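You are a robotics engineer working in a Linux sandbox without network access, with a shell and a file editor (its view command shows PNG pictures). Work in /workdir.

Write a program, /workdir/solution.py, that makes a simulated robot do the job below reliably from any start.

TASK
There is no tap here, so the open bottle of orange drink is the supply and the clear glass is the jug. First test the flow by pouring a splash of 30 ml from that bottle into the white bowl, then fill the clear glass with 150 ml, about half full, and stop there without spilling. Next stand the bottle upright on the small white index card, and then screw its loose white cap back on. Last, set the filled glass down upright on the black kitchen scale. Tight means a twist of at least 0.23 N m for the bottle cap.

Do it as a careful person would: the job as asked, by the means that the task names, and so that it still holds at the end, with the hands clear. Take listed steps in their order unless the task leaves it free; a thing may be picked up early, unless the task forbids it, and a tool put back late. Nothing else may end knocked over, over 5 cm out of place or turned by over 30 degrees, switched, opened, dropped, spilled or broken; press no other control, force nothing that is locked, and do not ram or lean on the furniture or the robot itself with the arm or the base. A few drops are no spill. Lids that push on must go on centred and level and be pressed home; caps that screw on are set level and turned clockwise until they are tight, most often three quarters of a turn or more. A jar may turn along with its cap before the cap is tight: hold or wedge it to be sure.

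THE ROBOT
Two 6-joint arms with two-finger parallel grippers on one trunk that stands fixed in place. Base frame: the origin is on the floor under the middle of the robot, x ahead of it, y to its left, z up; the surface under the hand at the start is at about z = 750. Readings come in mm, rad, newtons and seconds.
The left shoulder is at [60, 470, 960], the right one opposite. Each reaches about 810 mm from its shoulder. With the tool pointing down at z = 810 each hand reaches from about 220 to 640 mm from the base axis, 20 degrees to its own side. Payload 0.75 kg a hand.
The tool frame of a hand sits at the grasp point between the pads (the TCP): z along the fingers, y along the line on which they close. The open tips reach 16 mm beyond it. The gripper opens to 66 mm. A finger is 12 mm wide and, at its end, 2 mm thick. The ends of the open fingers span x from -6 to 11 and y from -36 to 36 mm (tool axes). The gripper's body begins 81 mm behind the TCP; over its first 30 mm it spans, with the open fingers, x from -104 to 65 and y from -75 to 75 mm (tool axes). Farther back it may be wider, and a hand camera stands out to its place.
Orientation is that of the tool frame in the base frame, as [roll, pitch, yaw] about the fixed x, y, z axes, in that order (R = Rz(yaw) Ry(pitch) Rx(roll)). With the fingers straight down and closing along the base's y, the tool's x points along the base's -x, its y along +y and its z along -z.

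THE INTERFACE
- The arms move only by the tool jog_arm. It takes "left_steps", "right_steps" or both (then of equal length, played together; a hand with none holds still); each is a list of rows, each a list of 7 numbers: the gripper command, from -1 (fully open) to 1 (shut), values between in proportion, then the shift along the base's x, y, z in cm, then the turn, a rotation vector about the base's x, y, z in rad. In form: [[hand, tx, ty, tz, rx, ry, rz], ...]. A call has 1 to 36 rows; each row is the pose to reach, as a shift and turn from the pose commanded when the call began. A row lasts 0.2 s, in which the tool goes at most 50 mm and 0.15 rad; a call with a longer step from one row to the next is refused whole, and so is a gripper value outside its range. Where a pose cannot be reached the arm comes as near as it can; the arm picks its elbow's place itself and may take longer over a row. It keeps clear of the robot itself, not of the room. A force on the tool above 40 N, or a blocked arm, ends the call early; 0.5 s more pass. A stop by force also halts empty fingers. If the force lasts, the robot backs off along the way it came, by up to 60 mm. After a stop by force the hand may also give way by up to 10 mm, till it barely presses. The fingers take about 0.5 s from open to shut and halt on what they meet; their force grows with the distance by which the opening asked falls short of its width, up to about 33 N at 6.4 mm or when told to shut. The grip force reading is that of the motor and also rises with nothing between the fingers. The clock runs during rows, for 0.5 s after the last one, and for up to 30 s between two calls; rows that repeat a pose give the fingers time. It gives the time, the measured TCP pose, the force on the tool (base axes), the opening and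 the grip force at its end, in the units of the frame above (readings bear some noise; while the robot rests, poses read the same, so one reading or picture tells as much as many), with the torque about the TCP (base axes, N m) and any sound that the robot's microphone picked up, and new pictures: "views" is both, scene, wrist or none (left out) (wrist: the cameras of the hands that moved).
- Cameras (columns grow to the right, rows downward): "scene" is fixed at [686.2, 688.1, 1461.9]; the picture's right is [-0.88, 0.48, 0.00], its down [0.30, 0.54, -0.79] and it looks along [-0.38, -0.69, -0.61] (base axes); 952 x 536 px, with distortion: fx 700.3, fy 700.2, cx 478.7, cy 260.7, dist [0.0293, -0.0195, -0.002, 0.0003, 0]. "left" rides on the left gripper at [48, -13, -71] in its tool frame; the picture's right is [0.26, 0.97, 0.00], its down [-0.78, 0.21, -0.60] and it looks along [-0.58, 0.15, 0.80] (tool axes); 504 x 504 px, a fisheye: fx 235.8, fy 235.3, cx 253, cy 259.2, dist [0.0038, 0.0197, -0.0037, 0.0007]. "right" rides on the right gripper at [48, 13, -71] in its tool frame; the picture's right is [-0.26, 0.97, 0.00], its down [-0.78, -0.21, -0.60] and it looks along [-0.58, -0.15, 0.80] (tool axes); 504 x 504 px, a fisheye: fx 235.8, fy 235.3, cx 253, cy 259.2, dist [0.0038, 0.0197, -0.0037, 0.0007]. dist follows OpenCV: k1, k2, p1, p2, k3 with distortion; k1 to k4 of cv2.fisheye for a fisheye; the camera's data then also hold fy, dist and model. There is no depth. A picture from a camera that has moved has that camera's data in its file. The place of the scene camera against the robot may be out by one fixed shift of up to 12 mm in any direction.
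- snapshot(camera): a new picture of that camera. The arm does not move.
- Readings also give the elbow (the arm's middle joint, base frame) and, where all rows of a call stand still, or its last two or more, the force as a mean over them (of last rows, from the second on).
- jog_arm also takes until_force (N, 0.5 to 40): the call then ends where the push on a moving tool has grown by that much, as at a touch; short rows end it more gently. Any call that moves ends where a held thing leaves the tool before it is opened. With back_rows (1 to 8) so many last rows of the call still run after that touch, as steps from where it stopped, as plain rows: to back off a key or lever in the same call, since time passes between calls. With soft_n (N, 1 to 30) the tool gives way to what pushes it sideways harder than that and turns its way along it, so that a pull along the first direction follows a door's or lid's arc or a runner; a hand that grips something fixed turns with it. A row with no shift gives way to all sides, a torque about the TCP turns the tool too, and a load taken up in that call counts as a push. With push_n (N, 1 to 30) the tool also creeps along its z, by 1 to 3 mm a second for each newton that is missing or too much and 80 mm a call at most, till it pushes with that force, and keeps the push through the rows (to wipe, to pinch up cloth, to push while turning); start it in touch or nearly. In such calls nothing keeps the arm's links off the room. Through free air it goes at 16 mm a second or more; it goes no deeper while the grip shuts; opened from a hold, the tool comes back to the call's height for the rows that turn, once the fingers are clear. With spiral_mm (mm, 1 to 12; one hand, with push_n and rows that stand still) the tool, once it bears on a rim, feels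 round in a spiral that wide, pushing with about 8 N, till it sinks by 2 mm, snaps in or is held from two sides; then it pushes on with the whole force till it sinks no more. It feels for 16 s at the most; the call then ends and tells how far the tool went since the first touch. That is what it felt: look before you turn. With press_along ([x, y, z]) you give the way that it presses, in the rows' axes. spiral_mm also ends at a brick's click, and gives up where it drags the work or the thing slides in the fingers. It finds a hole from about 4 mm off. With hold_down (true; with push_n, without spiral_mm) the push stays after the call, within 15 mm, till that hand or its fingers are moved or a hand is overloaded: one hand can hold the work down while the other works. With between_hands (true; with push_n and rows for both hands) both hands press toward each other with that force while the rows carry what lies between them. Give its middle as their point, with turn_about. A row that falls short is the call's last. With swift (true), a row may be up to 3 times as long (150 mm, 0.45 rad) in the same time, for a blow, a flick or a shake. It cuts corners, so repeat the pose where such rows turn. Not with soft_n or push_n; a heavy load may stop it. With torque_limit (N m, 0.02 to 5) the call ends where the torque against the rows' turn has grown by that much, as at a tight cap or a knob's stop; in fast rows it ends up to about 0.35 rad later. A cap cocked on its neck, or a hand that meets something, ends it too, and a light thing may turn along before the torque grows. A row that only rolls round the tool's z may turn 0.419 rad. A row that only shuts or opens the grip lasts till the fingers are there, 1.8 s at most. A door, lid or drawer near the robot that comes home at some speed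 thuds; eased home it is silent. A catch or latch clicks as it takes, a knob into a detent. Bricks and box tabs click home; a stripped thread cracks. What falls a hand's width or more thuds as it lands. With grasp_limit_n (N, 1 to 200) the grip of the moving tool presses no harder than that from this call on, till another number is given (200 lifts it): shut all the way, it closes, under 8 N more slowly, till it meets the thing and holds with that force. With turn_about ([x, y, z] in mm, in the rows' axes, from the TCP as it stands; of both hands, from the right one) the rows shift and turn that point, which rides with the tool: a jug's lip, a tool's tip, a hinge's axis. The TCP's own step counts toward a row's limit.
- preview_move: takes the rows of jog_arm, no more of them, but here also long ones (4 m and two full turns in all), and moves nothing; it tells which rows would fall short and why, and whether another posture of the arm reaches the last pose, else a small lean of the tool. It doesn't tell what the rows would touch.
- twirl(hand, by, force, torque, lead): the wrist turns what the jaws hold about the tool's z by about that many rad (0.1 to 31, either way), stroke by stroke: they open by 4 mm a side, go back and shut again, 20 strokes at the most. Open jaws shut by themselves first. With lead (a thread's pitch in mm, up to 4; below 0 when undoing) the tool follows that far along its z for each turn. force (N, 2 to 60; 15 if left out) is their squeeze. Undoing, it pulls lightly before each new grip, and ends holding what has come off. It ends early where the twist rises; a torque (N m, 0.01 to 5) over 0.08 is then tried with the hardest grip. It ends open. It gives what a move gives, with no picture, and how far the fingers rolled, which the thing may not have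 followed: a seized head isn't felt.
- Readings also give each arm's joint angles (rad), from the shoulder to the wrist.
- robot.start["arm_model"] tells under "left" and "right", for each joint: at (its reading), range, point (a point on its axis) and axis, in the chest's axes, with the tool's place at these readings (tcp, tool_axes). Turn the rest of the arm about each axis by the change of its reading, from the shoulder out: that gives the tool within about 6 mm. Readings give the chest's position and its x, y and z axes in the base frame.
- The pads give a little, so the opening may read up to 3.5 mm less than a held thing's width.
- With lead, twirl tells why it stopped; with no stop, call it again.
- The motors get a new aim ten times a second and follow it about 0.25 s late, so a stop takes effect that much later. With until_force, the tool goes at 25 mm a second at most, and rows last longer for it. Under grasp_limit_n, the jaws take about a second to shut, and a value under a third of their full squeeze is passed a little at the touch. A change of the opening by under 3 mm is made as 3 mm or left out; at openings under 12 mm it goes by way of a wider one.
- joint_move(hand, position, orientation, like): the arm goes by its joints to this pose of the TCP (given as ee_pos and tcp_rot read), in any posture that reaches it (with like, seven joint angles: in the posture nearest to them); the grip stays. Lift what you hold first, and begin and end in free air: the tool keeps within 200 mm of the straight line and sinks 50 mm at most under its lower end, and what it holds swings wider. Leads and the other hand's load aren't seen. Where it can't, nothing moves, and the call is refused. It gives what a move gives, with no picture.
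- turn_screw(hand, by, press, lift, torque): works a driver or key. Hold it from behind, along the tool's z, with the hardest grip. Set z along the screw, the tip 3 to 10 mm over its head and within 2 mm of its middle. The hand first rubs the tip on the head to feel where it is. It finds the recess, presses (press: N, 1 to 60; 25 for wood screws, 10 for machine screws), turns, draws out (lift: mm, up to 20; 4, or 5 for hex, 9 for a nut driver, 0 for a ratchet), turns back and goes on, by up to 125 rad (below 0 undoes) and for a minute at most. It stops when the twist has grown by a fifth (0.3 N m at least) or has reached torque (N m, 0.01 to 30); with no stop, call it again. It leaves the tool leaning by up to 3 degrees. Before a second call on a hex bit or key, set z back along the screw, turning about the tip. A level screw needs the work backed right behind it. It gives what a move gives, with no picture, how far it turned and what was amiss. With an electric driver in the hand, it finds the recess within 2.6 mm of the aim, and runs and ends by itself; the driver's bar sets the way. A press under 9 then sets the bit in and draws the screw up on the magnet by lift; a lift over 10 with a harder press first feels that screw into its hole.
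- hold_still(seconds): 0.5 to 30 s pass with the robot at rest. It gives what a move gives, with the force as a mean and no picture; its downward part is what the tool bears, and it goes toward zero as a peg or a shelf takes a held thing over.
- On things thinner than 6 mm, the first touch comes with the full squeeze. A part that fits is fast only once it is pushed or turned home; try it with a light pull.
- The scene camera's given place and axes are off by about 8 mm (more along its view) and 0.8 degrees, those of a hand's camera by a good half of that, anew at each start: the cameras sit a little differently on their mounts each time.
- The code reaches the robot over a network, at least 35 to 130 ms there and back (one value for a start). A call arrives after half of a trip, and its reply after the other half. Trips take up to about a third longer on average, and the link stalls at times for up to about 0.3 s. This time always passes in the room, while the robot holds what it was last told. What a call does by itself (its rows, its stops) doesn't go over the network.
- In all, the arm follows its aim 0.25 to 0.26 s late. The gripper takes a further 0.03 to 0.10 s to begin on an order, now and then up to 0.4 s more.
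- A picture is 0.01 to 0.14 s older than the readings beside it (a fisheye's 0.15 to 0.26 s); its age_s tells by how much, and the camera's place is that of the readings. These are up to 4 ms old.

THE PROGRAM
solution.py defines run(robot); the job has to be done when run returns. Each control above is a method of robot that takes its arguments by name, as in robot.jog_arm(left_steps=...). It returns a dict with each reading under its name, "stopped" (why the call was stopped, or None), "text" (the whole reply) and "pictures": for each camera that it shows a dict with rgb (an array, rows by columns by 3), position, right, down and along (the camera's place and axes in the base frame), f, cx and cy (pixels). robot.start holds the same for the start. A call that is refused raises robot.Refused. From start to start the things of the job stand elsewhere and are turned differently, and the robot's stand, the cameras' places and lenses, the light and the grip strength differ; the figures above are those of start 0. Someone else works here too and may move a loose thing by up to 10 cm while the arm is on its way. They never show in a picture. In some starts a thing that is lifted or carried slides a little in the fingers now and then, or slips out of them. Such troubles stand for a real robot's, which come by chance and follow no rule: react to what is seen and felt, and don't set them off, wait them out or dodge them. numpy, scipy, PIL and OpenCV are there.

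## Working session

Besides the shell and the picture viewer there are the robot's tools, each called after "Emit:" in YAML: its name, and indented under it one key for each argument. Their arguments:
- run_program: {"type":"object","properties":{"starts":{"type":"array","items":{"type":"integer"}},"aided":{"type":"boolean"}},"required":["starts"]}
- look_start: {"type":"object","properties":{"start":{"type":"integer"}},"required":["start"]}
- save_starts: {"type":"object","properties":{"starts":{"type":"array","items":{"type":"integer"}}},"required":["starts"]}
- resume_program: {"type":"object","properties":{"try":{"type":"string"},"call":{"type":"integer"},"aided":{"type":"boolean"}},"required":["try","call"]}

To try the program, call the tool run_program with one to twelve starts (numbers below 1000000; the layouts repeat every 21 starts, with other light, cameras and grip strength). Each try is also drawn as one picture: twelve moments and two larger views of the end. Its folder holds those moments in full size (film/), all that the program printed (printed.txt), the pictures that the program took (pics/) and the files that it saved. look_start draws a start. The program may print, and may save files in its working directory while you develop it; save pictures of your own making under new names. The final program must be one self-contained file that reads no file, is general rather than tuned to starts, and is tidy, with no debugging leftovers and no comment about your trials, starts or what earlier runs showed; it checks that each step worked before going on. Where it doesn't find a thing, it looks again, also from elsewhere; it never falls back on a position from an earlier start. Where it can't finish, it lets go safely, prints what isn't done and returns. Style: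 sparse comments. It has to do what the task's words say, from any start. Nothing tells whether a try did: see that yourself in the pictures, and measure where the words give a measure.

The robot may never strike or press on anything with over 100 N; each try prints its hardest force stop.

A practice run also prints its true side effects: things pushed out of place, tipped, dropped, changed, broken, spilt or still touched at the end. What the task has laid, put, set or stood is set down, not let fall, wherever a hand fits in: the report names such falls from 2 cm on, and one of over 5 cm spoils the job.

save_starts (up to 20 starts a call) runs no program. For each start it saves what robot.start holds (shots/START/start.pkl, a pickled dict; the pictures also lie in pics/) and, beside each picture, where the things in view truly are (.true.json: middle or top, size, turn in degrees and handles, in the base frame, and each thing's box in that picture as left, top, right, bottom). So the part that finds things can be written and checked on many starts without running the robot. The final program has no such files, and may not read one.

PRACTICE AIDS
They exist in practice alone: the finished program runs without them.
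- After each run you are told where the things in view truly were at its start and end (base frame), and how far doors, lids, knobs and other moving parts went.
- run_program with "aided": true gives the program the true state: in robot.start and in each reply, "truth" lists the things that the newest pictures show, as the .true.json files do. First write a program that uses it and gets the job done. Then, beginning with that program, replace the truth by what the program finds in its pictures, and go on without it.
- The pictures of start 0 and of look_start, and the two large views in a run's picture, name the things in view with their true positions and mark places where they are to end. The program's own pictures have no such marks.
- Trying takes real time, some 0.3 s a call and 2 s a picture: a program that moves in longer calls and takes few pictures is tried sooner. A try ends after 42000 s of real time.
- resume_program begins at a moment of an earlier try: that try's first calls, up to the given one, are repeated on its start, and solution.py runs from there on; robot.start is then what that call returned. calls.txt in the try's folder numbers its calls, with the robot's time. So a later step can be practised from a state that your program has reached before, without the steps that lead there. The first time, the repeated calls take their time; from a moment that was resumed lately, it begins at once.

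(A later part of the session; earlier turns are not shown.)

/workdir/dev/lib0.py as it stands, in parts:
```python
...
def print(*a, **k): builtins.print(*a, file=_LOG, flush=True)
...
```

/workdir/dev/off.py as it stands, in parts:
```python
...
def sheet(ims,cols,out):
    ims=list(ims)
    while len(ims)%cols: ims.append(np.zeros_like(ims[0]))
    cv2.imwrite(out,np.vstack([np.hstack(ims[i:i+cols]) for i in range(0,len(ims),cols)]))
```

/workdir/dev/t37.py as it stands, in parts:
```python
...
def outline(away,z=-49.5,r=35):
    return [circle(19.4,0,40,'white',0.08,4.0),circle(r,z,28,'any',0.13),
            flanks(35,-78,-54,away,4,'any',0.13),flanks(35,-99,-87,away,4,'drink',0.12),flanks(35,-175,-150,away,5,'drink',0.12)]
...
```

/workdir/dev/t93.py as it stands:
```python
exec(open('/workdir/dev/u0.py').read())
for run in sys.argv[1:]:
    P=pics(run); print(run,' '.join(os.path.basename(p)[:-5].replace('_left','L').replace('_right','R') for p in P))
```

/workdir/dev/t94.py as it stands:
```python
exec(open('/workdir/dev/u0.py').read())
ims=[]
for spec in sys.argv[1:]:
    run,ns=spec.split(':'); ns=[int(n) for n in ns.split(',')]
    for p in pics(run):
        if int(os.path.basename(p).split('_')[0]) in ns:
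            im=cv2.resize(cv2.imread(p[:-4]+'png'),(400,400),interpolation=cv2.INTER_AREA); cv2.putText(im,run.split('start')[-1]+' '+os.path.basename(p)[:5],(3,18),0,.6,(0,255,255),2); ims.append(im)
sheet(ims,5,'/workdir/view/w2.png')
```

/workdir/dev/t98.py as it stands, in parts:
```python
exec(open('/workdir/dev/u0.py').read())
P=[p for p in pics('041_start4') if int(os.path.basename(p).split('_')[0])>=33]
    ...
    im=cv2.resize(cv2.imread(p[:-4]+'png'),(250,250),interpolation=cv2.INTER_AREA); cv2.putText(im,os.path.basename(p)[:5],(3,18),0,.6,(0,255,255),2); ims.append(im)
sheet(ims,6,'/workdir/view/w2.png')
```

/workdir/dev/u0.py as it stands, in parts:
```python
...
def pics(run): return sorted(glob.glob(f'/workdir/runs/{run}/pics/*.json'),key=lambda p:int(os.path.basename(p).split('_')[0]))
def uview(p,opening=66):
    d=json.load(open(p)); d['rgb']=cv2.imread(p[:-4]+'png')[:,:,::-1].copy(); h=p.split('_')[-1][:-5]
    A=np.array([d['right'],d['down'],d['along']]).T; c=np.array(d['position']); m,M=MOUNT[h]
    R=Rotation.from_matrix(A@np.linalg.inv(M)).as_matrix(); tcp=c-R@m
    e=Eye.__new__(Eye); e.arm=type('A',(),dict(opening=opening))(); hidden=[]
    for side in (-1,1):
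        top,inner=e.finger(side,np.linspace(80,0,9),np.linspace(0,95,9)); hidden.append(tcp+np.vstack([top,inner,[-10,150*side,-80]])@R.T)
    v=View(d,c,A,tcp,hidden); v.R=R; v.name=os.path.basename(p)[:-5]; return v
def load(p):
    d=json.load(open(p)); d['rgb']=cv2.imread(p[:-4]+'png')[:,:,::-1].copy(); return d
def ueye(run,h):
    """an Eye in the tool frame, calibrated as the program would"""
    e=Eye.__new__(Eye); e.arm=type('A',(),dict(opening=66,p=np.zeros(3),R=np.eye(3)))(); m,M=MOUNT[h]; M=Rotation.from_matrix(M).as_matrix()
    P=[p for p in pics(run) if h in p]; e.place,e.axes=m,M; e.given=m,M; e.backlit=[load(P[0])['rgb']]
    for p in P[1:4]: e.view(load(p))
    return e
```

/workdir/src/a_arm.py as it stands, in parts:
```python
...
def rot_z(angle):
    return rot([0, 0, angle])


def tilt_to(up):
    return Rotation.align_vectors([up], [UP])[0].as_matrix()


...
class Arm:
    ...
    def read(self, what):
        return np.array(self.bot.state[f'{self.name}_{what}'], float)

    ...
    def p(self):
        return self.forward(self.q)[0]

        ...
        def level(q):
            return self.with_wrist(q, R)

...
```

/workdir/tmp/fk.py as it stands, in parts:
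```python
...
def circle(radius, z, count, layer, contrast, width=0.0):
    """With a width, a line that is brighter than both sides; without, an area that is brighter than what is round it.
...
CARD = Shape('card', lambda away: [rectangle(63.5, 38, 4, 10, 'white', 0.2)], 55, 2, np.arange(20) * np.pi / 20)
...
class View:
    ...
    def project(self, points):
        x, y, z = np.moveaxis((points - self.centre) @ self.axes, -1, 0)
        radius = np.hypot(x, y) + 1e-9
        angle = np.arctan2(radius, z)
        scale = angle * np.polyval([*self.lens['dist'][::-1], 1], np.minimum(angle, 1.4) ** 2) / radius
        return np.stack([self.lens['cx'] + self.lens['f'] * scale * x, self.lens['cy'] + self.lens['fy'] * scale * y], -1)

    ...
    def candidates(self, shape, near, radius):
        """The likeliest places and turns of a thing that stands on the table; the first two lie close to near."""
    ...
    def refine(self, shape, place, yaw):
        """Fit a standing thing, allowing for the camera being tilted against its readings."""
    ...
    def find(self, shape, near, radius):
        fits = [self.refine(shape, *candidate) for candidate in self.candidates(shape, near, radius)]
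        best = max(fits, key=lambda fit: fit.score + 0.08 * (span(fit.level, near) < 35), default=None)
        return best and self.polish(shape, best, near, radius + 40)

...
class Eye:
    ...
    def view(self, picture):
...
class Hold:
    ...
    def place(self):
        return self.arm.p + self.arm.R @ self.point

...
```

```bash
cd /workdir; cat runs/042_start135/printed.txt runs/042_start132/printed.txt; python3 dev/t93.py 042_start135 | tr ' ' '\n' | tail -75 | tr '\n' ' '; echo; python3 dev/t93.py 042_start132; cat src/a_arm.py
```

```text
The bowl holds about 33 ml.
The glass holds about 150 ml.
Gripping anew, as the cap did not go onto the neck.
Stopped, as the cap did not get tight. Not done: screw the cap on; set the glass on the scale
Looking for the bottle, as the left hand lost what it held.
Gripping anew, as what the left hand holds has slid.
The bowl holds about 30 ml.
The glass holds about 155 ml.
Looking for the glass, as the left hand lost what it held.
Done.
227R 232R 237R 240R 243R 249R 251R 254R 268R 272R 278R 284R 294L 299L 306L 308L 312R 314R 316R 333R 336R 338R 353R 356R 358R 372R 375R 377R 395R 398R 400R 418R 421R 423R 442R 457R 475R 477R 483R 493L 496L 503L 506L 509R 511R 514R 531R 535R 537R 554R 561R 563R 583L 585L 592L 597R 606R 625L 630L 635L 643R 653R 663R 679R 698L 701L 708L 712L 721R 724R 732R 744R 754R 762R 771R 
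042_start132 000L 000_scene 000R 008L 012L 014L 017L 023L 032L 036L 038L 042L 044L 049L 070L 073L 075L 077L 080L 086L 087L 090L 094L 096L 098L 103L 105L 107L 109L 112L 113L 114L 116L 117L 119L 120L 122L 123L 125L 126L 128L 129L 130L 131L 132L 133L 134L 135L 136L 137L 138L 139L 140L 143L 144L 147L 152L 156L 158R 169R 171L 175R 177R 178R 179R 181R 182R 184R 185R 187R 188R 190R 191R 193R 194R 195R 196R 197R 198R 199R 200R 201R 202R 203R 204R 205R 207R 208R 209R 211R 212R 213R 214R 215R 216R 217R 218R 220R 221R 223R 224R 226R 228R 229R 234L 250L 255L 257R 262R 266R 268R 270R 274R 277R 279R 293R 298R 300R 305R 315L 321L 326L 329R 332R 334R 348R 351R 353R 370R 373R 375R 392R 395R 397R 414R 419R 421R 431R 441R 449R 462R 478R 479R 484L 486L 490L 493L 498L 501L 511L 515L 519L 524L 527L 533L 548L
"""Pour 30 ml into the bowl and 150 ml into the glass, cap the bottle on the card, set the glass on the scale.

Lengths are in mm and angles in rad, in the base frame, unless a name says otherwise.
"""
import re
from collections import namedtuple
from contextlib import suppress

import cv2
import numpy as np
from scipy.ndimage import map_coordinates
from scipy.spatial.transform import Rotation

TABLE = 750.0
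UP = np.array([0.0, 0.0, 1.0])


class Trouble(Exception):
    """A step did not work and could not be mended."""


class Lost(Trouble):
    """A held thing has left the fingers."""


class Slid(Trouble):
    """A held thing has slid so far that it has to be gripped anew."""


class Stalled(Trouble):
    """The shoulder is too weak to raise the arm at this reach."""


def rot(vector):
    return Rotation.from_rotvec(np.array(vector, float)).as_matrix()


def rotvec(matrix):
    return Rotation.from_matrix(matrix).as_rotvec()


def rot_y(angle):
    return rot([0, angle, 0])


def rot_z(angle):
    return rot([0, 0, angle])


def tilt_to(up):
    return Rotation.align_vectors([up], [UP])[0].as_matrix()


def heading(angle):
    return np.array([np.cos(angle), np.sin(angle), 0.0])


def at(xy, z):
    return np.array([xy[0], xy[1], z], float)


def span(a, b):
    return float(np.hypot(a[0] - b[0], a[1] - b[1]))


def tool(yaw, pitch, roll=0.0):
    """Fingers along yaw, pitched below the horizontal; the camera is below at roll 0 and on top at roll pi."""
    z = heading(yaw) * np.cos(pitch) - UP * np.sin(pitch)
    y = heading(yaw + np.pi / 2)
    return np.stack([np.cross(y, z), y, z], 1) @ rot_z(roll)


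def ease(count):
    u = np.arange(1, count + 1) / count
    return 0.6 * u + 0.4 * u * u * (3 - 2 * u)


class Arm:
    """Moves one arm along joint paths, commanding ahead of each joint's sag and friction."""

    UPPER, KINK, FORE, HAND = np.hypot(60, 300), np.arctan2(60, 300), 300.0, 199.7
    LOW = np.array([-3.0, -1.8, 0.3, -3.0, 0.06, -2.9])
    HIGH = np.array([3.0, 1.215, 3.05, 3.0, 2.17, 2.9])
    STIFFNESS = np.array([145e3, 220e3])
    EASY_REACH = 545.0
    CLEAR = TABLE + 235
    PARKED = np.array([0.1, 0.1, 1.3, 0.0, 1.7, 0.0])
    BALLS = np.array([[x, 0, -96] for x in (-84, -50, 0, 45)] + [[48, 0, -87], [0, 0, -150], [0, 0, -200]]
                     + [[3, s * y, z] for y, z in ((30, -96), (56, -96), (44, -50), (38, -22), (34, 4)) for s in (-1, 1)])
    RADII = np.array([22.0] * 13 + [15.0] * 2 + [9.0] * 2)

    def __init__(self, bot, name):
        self.bot, self.name = bot, name
        self.side = 1.0 if name == 'right' else -1.0
        start = bot.state
        self.shoulder = np.array(start['chest position']) + start['arm_model'][name]['point'][1]
        self.sag = np.array([0.0, 0.025, 0.006, 0.0, 0.003, 0.0])
        self.friction = np.array([0.003, 0.021, 0.008, 0.003, 0.006, 0.003])
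        self.aim, self.aim_known = self.q, False
        self.grip = -1.0
        self.load = 0.0
        self.held_width = None

    def read(self, what):
        return np.array(self.bot.state[f'{self.name}_{what}'], float)

    @property
    def q(self):
        return np.delete(self.read('joint angles'), 2)

    @property
    def p(self):
        return self.forward(self.q)[0]

    @property
    def R(self):
        return self.forward(self.q)[1]

    @property
    def opening(self):
        return float(self.read('grip_width'))

    def forward(self, q):
        base = rot_z(self.side * q[0])
        fore = base @ rot_y(q[1] + q[2])
        elbow = self.shoulder + base @ rot_y(q[1]) @ [60, 0, 300]
        R = fore @ rot_z(self.side * q[3]) @ rot_y(q[4]) @ rot_z(self.side * q[5])
        return elbow + fore[:, 2] * self.FORE + R[:, 2] * self.HAND, R, elbow

    def inverse(self, p, R):
        w = p - R[:, 2] * self.HAND - self.shoulder
        cos = np.clip((w @ w - self.UPPER ** 2 - self.FORE ** 2) / (2 * self.UPPER * self.FORE), -1, 1)
        bend = np.arccos(cos)
        lift = np.arctan2(np.hypot(w[0], w[1]), w[2]) - np.arctan2(self.FORE * np.sin(bend), self.UPPER + self.FORE * cos)
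        return self.with_wrist([self.side * np.arctan2(w[1], w[0]), lift - self.KINK, bend + self.KINK], R)

    def with_wrist(self, q, R):
        M = (rot_z(self.side * q[0]) @ rot_y(q[1] + q[2])).T @ R
        wrist = [self.side * np.arctan2(M[1, 2], M[0, 2]), np.arccos(np.clip(M[2, 2], -1, 1)),
                 self.side * np.arctan2(M[2, 1], -M[2, 0])]
        return np.r_[q[:3], wrist]

    def bearing(self, p):
        return float(np.arctan2(p[1] - self.shoulder[1], p[0] - self.shoulder[0]))

    def reach(self, p, R):
        return float(np.linalg.norm(p - R[:, 2] * self.HAND - self.shoulder))

    def can(self, p, R, reach=EASY_REACH):
        q, spare = self.inverse(p, R), np.array([0, 0, 0, 0.15, 0.12, 0.15])
        return self.reach(p, R) <= reach and bool(np.all(q > self.LOW + spare) and np.all(q < self.HIGH - spare))

    def lowest(self, p, R):
        return ((p + self.BALLS @ R.T)[:, 2] - self.RADII).min()

    def room(self, p, R, place, radius, top):
        """The gap between the hand and an upright cylinder."""
        balls = p + self.BALLS @ R.T
        aside = np.hypot(balls[:, 0] - place[0], balls[:, 1] - place[1]) - radius
        return float((np.hypot(np.maximum(aside, 0), np.maximum(balls[:, 2] - top, 0)) - self.RADII).min())

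    def room_to(self, p, R, other_p, other_R):
        """The gap between the two hands in these poses."""
        mine, theirs = p + self.BALLS @ R.T, other_p + self.BALLS @ other_R.T
        return float((np.linalg.norm(mine[:, None] - theirs, axis=2) - self.RADII[:, None] - self.RADII).min())

    def yielding(self, q, force):
        """How far the joints give way to a downward force on the tool."""
        p, _, elbow = self.forward(q)
        levers = np.array([span(p, self.shoulder), span(p, self.shoulder) - span(elbow, self.shoulder)])
        return np.r_[0, force * levers / self.STIFFNESS, 0, 0, 0]

    def take_over(self):
        """Make the commanded pose a known one, as it is not at the start or after a stop of either arm."""
        self.aim = self.q - self.sag
        aim = self.aim - self.yielding(self.q, self.load)
        p, R, _ = self.forward(aim)
        with suppress(Trouble):
            self.bot.call('joint_move', hand=self.name, position=p.tolist(),
                          orientation=Rotation.from_matrix(R).as_euler('xyz').tolist(), like=self.read('joint angles').tolist())
            self.aim, self.aim_known = aim, True

    def send(self, aims):
        """Command these joint angles, a row each; gives the reason for a stop, or None."""
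        rows, last = [], self.aim
        for aim in aims:
            (a, A, _), (b, B, _) = self.forward(last), self.forward(aim)
            count = int(max(np.linalg.norm(b - a) / 46, np.linalg.norm(rotvec(B @ A.T)) / 0.135)) + 1
            rows += [last + (aim - last) * (i + 1) / count for i in range(count)]
            last = aim
        for first in range(0, len(rows), 36):
            p0, R0, _ = self.forward(self.aim)
            poses = [self.forward(q) for q in rows[first:first + 36]]
            steps = [[self.grip, *((p - p0) / 10).tolist(), *rotvec(R @ R0.T).tolist()] for p, R, _ in poses]
            reply = self.bot.call('jog_arm', **{f'{self.name}_steps': steps})
            stopped = reply['stopped']
            short = reply.get(f'{self.name} hand out of reach, approached as far as the arm can') or ''
            done = int(re.findall(r'row (\d+)', short)[-1]) if 'would meet' in short else len(steps)
            self.aim = rows[first + done - 1]
            for arm in (self.bot.left, self.bot.right) if stopped else ():
                arm.aim, arm.aim_known = arm.q - arm.sag, False
            for arm in (self.bot.left, self.bot.right):
                arm.check_hold(stopped or '')
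            if stopped or done < len(steps):
                return stopped or short
        return None

    def check_hold(self, stopped):
        if self.held_width is None:
            return
        if f'({self.name} hand): the held thing left' in stopped or self.opening < self.held_width - 10:
            self.held_width, self.load = None, 0.0
            raise Lost(f'the {self.name} hand lost what it held')
        if self.opening < self.held_width - 1.8:
            self.held_width = self.opening
            raise Slid(f'what the {self.name} hand holds has slid')

    def follow(self, path, press=0.0, learn=True, lean=0, rest=1):
        """Follow joint angles. press: newtons downward; lean: the way that shoulder and elbow both push."""
        if not self.aim_known:
            self.take_over()
        start, way = self.q, np.zeros(6)
        passed, aims = start.copy(), []
        for q in path:
            moved = np.abs(q - passed) > 0.0012
            way[moved], passed[moved] = np.sign(q - passed)[moved], q[moved]
            if lean:
                way[1:3] = lean
            if press:
                way[1], way[2] = 1, way[2] or 1
            aim = q - self.sag - self.yielding(q, self.load - press) + way * self.friction
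            aims.append(np.where(way == 0, self.aim, aim))
        stopped = self.send(aims + aims[-1:] * rest)
        if learn and self.aim_known and not stopped and not press:
            error = self.q - path[-1]
            valid = (way != 0) & ((np.abs(self.q - start) > 0.001) | (error * way < 0)) & (np.abs(error) < 0.04)
            self.sag += 0.55 * error * valid
            self.friction = np.maximum(self.friction - 0.25 * error * way * valid, 0.001)
        return stopped

    def straight(self, p, R, step, turn=0.08, about=np.zeros(3)):
        """The joint angles along which a point of the tool goes straight; step and turn are per row of 0.2 s."""
        p0, R0, _ = self.forward(self.q)
        w = rotvec(R @ R0.T)
        a, b = p0 + R0 @ about, p + R @ about
        path = []
        for u in ease(int(max(np.linalg.norm(b - a) / step, np.linalg.norm(w) / turn)) + 1):
            Ru = rot(w * u) @ R0
            path.append(self.inverse(a + (b - a) * u - Ru @ about, Ru))
        if np.any(path[-1] < self.LOW) or np.any(path[-1] > self.HIGH):
            raise Trouble(f'the {self.name} hand cannot reach {np.round(p).tolist()}')
        return path

    def line(self, p, R=None, step=25.0, turn=0.08, within=4.0):
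        """A straight move through free air."""
        R = self.R if R is None else R
        for attempt in range(4):
            stopped = self.follow(self.straight(p, R, step, turn))
            if stopped:
                if attempt >= 2:
                    raise Trouble(f'the {self.name} arm was stopped: {stopped}')
                step, turn = step / 2, turn / 2
            elif np.linalg.norm(self.p - p) < within and np.linalg.norm(rotvec(R @ self.R.T)) < 0.01 * within:
                return
        if np.linalg.norm(self.p - p) > 15:
            raise Trouble(f'the {self.name} arm did not arrive')

    def raised(self, q):
        """These joint angles, with the shoulder turned up until the hand is above everything on the table."""
        q, R = np.array(q, float), self.forward(q)[1]
        for _ in range(4):
            p = self.forward(q)[0]
            missing = self.CLEAR - self.lowest(p, R)
            if missing > 0.5:
                q = self.with_wrist(q - [0, missing / span(p - R[:, 2] * self.HAND, self.shoulder), 0, 0, 0, 0], R)
        return q

    def swing(self, q, step=0.11, shape=np.array, lean=0):
        """A move by the joints; shape may alter the angles along the way."""
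        for _ in range(3):
            start = self.q
            path = [shape(start + (q - start) * u) for u in ease(int(np.abs(q - start).max() / step) + 1)]
            stopped = self.follow(path, lean=lean)
            if not stopped:
                return
            step /= 2
        raise Trouble(f'the {self.name} arm was stopped: {stopped}')

    def lifted(self, q):
        """Like raised, but the wrist keeps its angles."""
        p, R, _ = self.forward(q)
        missing = max(self.CLEAR - self.lowest(p, R), 0)
        return q - [0, missing / max(span(p, self.shoulder), 150), 0, 0, 0, 0]

    def travel(self, q):
        """Up, over everything and down to these joint angles, with nothing in the hand that could spill."""
        up, over = self.raised(self.q), self.raised(q)
        if np.abs(up - self.q).max() > 0.005:
            self.swing(up, 0.06, lean=-1)
        self.draw_in(self.EASY_REACH)
        self.swing(over, shape=self.lifted)
        if np.abs(over - q).max() > 0.005:
            self.swing(q, 0.05)

    def park(self):
        self.travel(self.PARKED)

    def stretch(self, p, R):
        """Near full stretch, shoulder and elbow turning against each other read as a large force: go up and over."""
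        def level(q):
            return self.with_wrist(q, R)

        for _ in range(2):
            start, goal = self.q, self.inverse(p, R)
            goal = level(np.minimum(goal, self.HIGH))
            shoulder, elbow = (goal - start)[1:3]
            if shoulder * elbow < 0 and abs(elbow) > 0.02:
                over = level([goal[0], min(start[1], goal[1]), min(start[2], goal[2])])
                self.swing(over, 0.05, level, lean=-1)
                if self.q[1] - over[1] > 0.07:
                    raise Stalled(f'the {self.name} arm does not rise')
                shoulder = 1
            self.swing(goal, 0.04, level, lean=np.sign(shoulder))
            if np.linalg.norm(self.p - self.forward(goal)[0]) < 4:
                return

    def draw_in(self, reach, height=None):
        p, R = at(self.p, height or self.p[2]), self.R
        if self.reach(p, R) > reach + 10:
            wrist = p - R[:, 2] * self.HAND - self.shoulder
            self.stretch(p - at(wrist, 0) * (1 - np.sqrt(reach ** 2 - wrist[2] ** 2) / np.hypot(*wrist[:2])), R)
        elif height:
            self.line(p, step=18)

    def burden(self, q):
        """The shoulder's work, as a distance. Beyond about 590 it can hold the load but not raise it."""
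        p, R, _ = self.forward(q)
        return (p - R[:, 2] * (self.HAND - 98) - self.shoulder) @ heading(self.side * q[0]) + 39 * (self.load - 4.4)

    def pick_up(self, rise):
        """Lift straight up or, far out, by the elbow, which is strong enough at any distance."""
        R, top, path = self.R, self.p[2] + rise, [self.q]
        if self.burden(self.q) < 560:
            return self.line(at(self.p, top), step=6, within=6)
        for row in range(1, 30):
            if self.forward(path[-1])[0][2] < top:
                path.append(self.with_wrist(path[-1] - [0, 0, min(0.005 * row, 0.02), 0, 0, 0], R))
        self.follow(path, learn=False, lean=-1)

    def folded(self, turn, bearing):
        """The joint angles with the hand turned outward by so much and the TCP on this bearing."""
        q = self.with_wrist(self.q, rot_z(-self.side * turn) @ self.R)
        return q + [self.side * (bearing - self.bearing(self.forward(q)[0])), 0, 0, 0, 0, 0]

    def hoist(self, height, room):
        """Raise a load that hangs clear of the table, folding the hand in where the shoulder needs that.

        room(p) tells how free a place on the way is.
        """
        for limit in (572, 545, 520):
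            start = self.bearing(self.p)
            turn = next((turn for turn in np.arange(0, 1.6, 0.1) if self.burden(self.folded(turn, start)) < limit), 1.6)
            if turn:
                ways = [[self.folded(turn * u, start + aside * u) for u in ease(int(turn / 0.07) + 1)]
                        for aside in sorted(np.arange(-0.3, 0.31, 0.05), key=abs)]
                self.follow(max(ways, key=lambda way: sum(room(self.forward(q)[0]) for q in way)), learn=False, lean=-1)
            q, R = self.q, self.R
            trial = [self.with_wrist(q - [0, rise, 0, 0, 0, 0], R) for rise in (0.01, 0.025, 0.04, 0.05)]
            self.follow(trial, learn=False, lean=-1)
            if q[1] - self.q[1] > 0.028:
                with suppress(Stalled):
                    return self.draw_in(505, height)
        raise Trouble(f'the {self.name} arm cannot raise the load')

    def lower(self, floor, step=4.0):
        """Go down until something bears the hand, at most to this height; gives whether it did."""
        p, R = self.p, self.R
        for z in np.arange(p[2] - step, floor - step, -step):
            stopped = self.follow([self.inverse(at(p, z), R)], learn=False, lean=1)
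            if stopped or self.p[2] - z > 7:
                self.relax()
                return True
        return False

    def relax(self):
        """Stay here, pressing no more than the hand's load does."""
        self.send([self.q - self.sag] * 2)

    def set_opening(self, width):
        self.grip = float(np.clip(1 - width / 33, -1, 1))
        self.send([self.aim] * 4)
        return self.opening

    def release(self, width=66.0):
        self.held_width, self.load = None, 0.0
        self.set_opening(width)


class Bot:
    """The robot's newest readings and its two arms."""

    def __init__(self, robot):
        self.robot = robot
        self.state = dict(robot.start)
        self.left, self.right = Arm(self, 'left'), Arm(self, 'right')

    def call(self, control, **arguments):
        try:
            reply = getattr(self.robot, control)(**arguments)
        except self.robot.Refused as refusal:
            raise Trouble(f'{control} was refused: {refusal}') from refusal
        self.state.update(reply)
        return reply
```

```bash
cd /workdir; cat >> dev/u0.py <<'E'
_EYES={}
def cview(p,opening=66):
    """the view as the program had it, with the calibrated mount"""
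    run=p.split('/')[-3]; h=p.split('_')[-1][:-5]
    if (run,h) not in _EYES: _EYES[run,h]=ueye(run,h)
    e=_EYES[run,h]; u=uview(p,opening); e.arm=type('A',(),dict(opening=opening,p=u.tcp,R=u.R))(); e.backlit=[0]*4
    v=e.view(load(p)); v.R=u.R; v.name=u.name; return v
def numbered(run): return {int(os.path.basename(p).split('_')[0]):p for p in pics(run)}
E
cat > dev/t100.py <<'E'
exec(open('/workdir/dev/u0.py').read())
run='042_start130'
P=numbered(run)
ims=[]
def show(n,near,r):
    v=cview(P[n]); s=v.find(CARD,np.array(near,float),r)
    print(n,'tcp',v.tcp.round(),s and (s.level.round(),s.place.round(),round(s.score,2),s.up.round(2),round(s.yaw,2)))
    im=cv2.imread(P[n][:-4]+'png')
    for c in v.candidates(CARD,np.array(near,float),r):
        f=v.refine(CARD,*c); print('   ',f.level.round(),round(f.score,2))
    pts=CARD.outline(0)[0].points@rot_z(s.yaw).T@tilt_to(s.up).T+s.place
    for u in v.project(pts): cv2.circle(im,tuple(int(k) for k in u.round()),1,(0,255,0),-1)
    ims.append(im)
    return s
s=show(245,(430,230),260)
show(247,(440,-80),260)
show(252,(330,60),130)
show(257,(310,145),130)
show(294,(310,145),130)
show(325,(310,145),130)
sheet(ims,3,'/workdir/view/w2.png')
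E
python3 dev/t100.py
```

```text
245 tcp [ 402.  282. 1095.] (array([294.,  57., 748.]), array([295.,  67., 741.]), np.float64(0.81), array([-0.  , -0.03,  1.  ]), np.float64(1.52))
    [445. 220. 760.] 0.39
    [453. 221. 749.] 0.27
    [536.   8. 755.] 0.69
    [294.  57. 748.] 0.81
    [621.   7. 757.] 0.49
    [525.   3. 753.] 0.64
    [536.   8. 755.] 0.69
    [518. -25. 747.] 0.44
247 tcp [ 358. -159. 1091.] (array([ 537., -207.,  752.]), array([ 544., -205.,  756.]), np.float64(1.0), array([-0.02, -0.01,  1.  ]), np.float64(1.65))
    [457. -98. 758.] 0.39
    [ 454. -112.  751.] 0.34
    [ 537. -207.  752.] 1.0
    [626. -13. 751.] 0.62
    [ 537. -208.  752.] 1.0
    [ 586. -167.  747.] 0.69
    [693. -25. 747.] 0.53
    [ 586. -168.  747.] 0.69
252 tcp [227.   9. 989.] (array([317., 133., 752.]), array([320., 132., 752.]), np.float64(0.61), array([-0.01,  0.01,  1.  ]), np.float64(0.01))
    [300.  15. 773.] 0.29
    [329.  15. 766.] 0.27
    [332. 138. 746.] 0.61
    [256. -38. 742.] 0.42
    [240. -17. 742.] 0.42
    [221. -45. 769.] 0.34
    [317. 133. 752.] 0.61
    [213. -28. 759.] 0.38
257 tcp [ 257.   84. 1028.] (array([327., 141., 746.]), array([322., 133., 744.]), np.float64(0.67), array([0.02, 0.03, 1.  ]), np.float64(0.01))
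    [327. 141. 746.] 0.67
    [327. 141. 747.] 0.63
    [331. 142. 744.] 0.67
    [248.  28. 750.] 0.26
    [232.  24. 751.] 0.33
    [240.  48. 750.] 0.39
    [337. 175. 740.] 0.53
    [236.  20. 747.] 0.41
294 tcp [273.  99. 992.] (array([313., 131., 759.]), array([320., 131., 760.]), np.float64(0.68), array([-0.03, -0.  ,  1.  ]), np.float64(0.01))
    [306. 121. 772.] 0.64
    [318. 165. 758.] 0.54
    [353. 153. 758.] 0.51
    [381. 150. 755.] 0.5
    [444. 219. 749.] 0.37
    [411. 219. 744.] 0.38
    [316. 153. 760.] 0.39
    [439. 211. 761.] 0.41
325 tcp [ 260.   83. 1004.] (array([319., 141., 750.]), array([320., 131., 748.]), np.float64(0.68), array([-0.  ,  0.04,  1.  ]), np.float64(0.0))
    [337. 180. 744.] 0.55
    [341. 161. 753.] 0.61
    [356. 171. 758.] 0.51
    [434. 229. 743.] 0.41
    [333. 204. 742.] 0.58
    [360. 161. 752.] 0.57
    [411. 264. 755.] 0.47
    [319. 141. 750.] 0.66
```

View /workdir/view/w2.png

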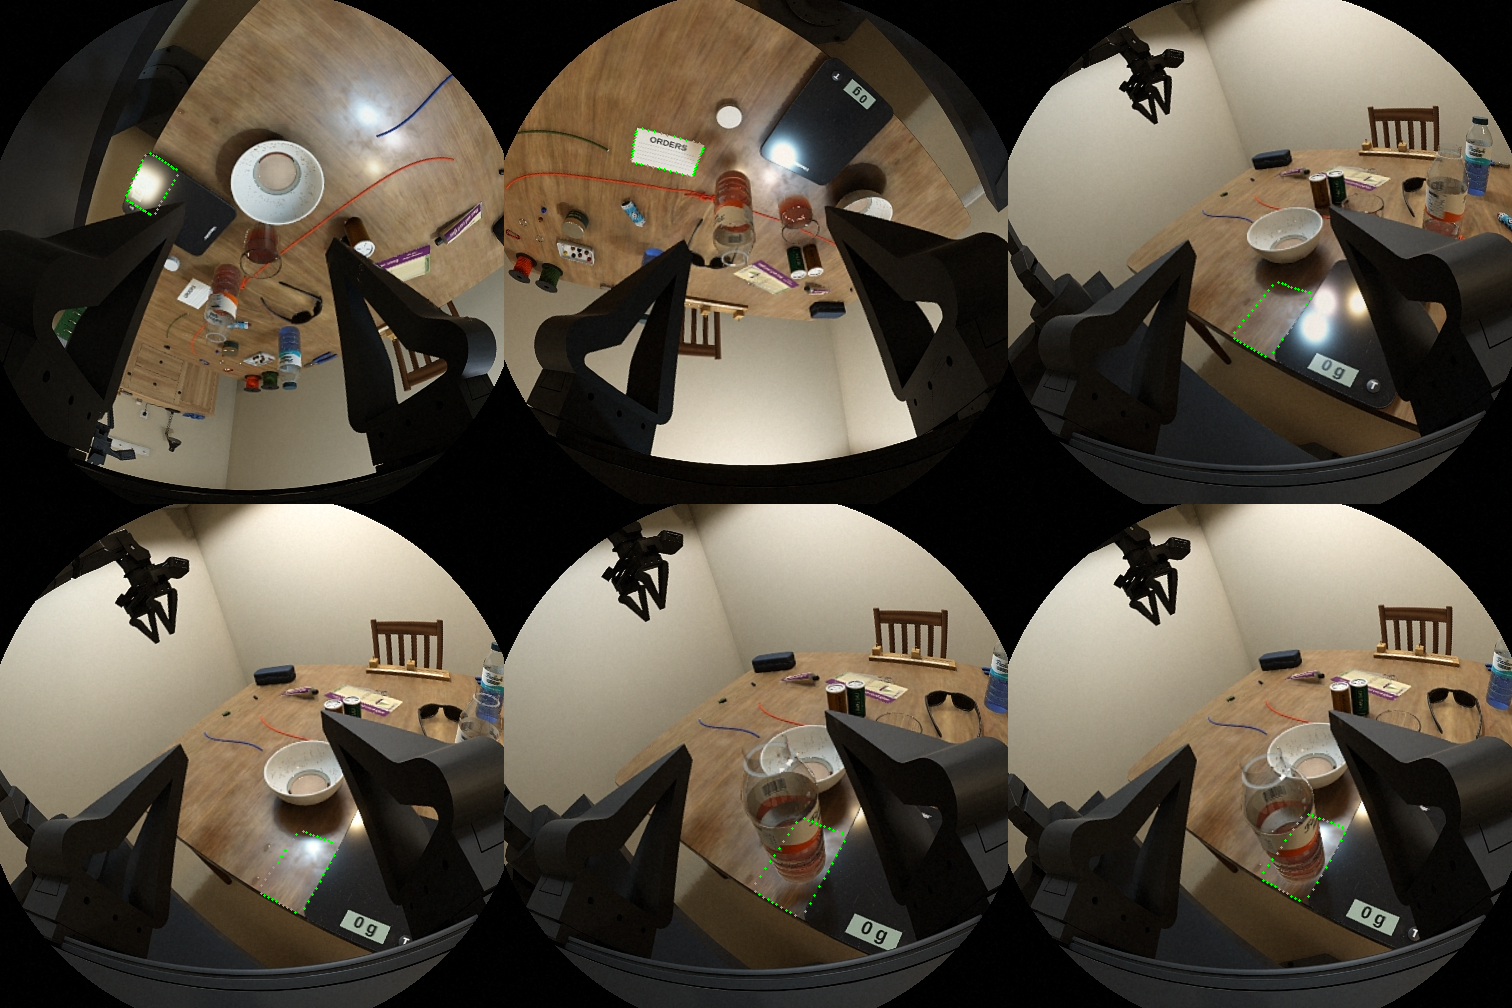

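```bash
cd /workdir; python3 dev/t94.py 042_start135:493,496,503,506,509,511,514,531,535,537,554,561,563,583,585,592,597,606,625,630; cp view/w2.png view/w3.png; python3 dev/t94.py 042_start135:635,643,653,663,679,698,701,708,712,721,724,732,744,754,762,771,294,299,306,308
```

```text
(no output)
```

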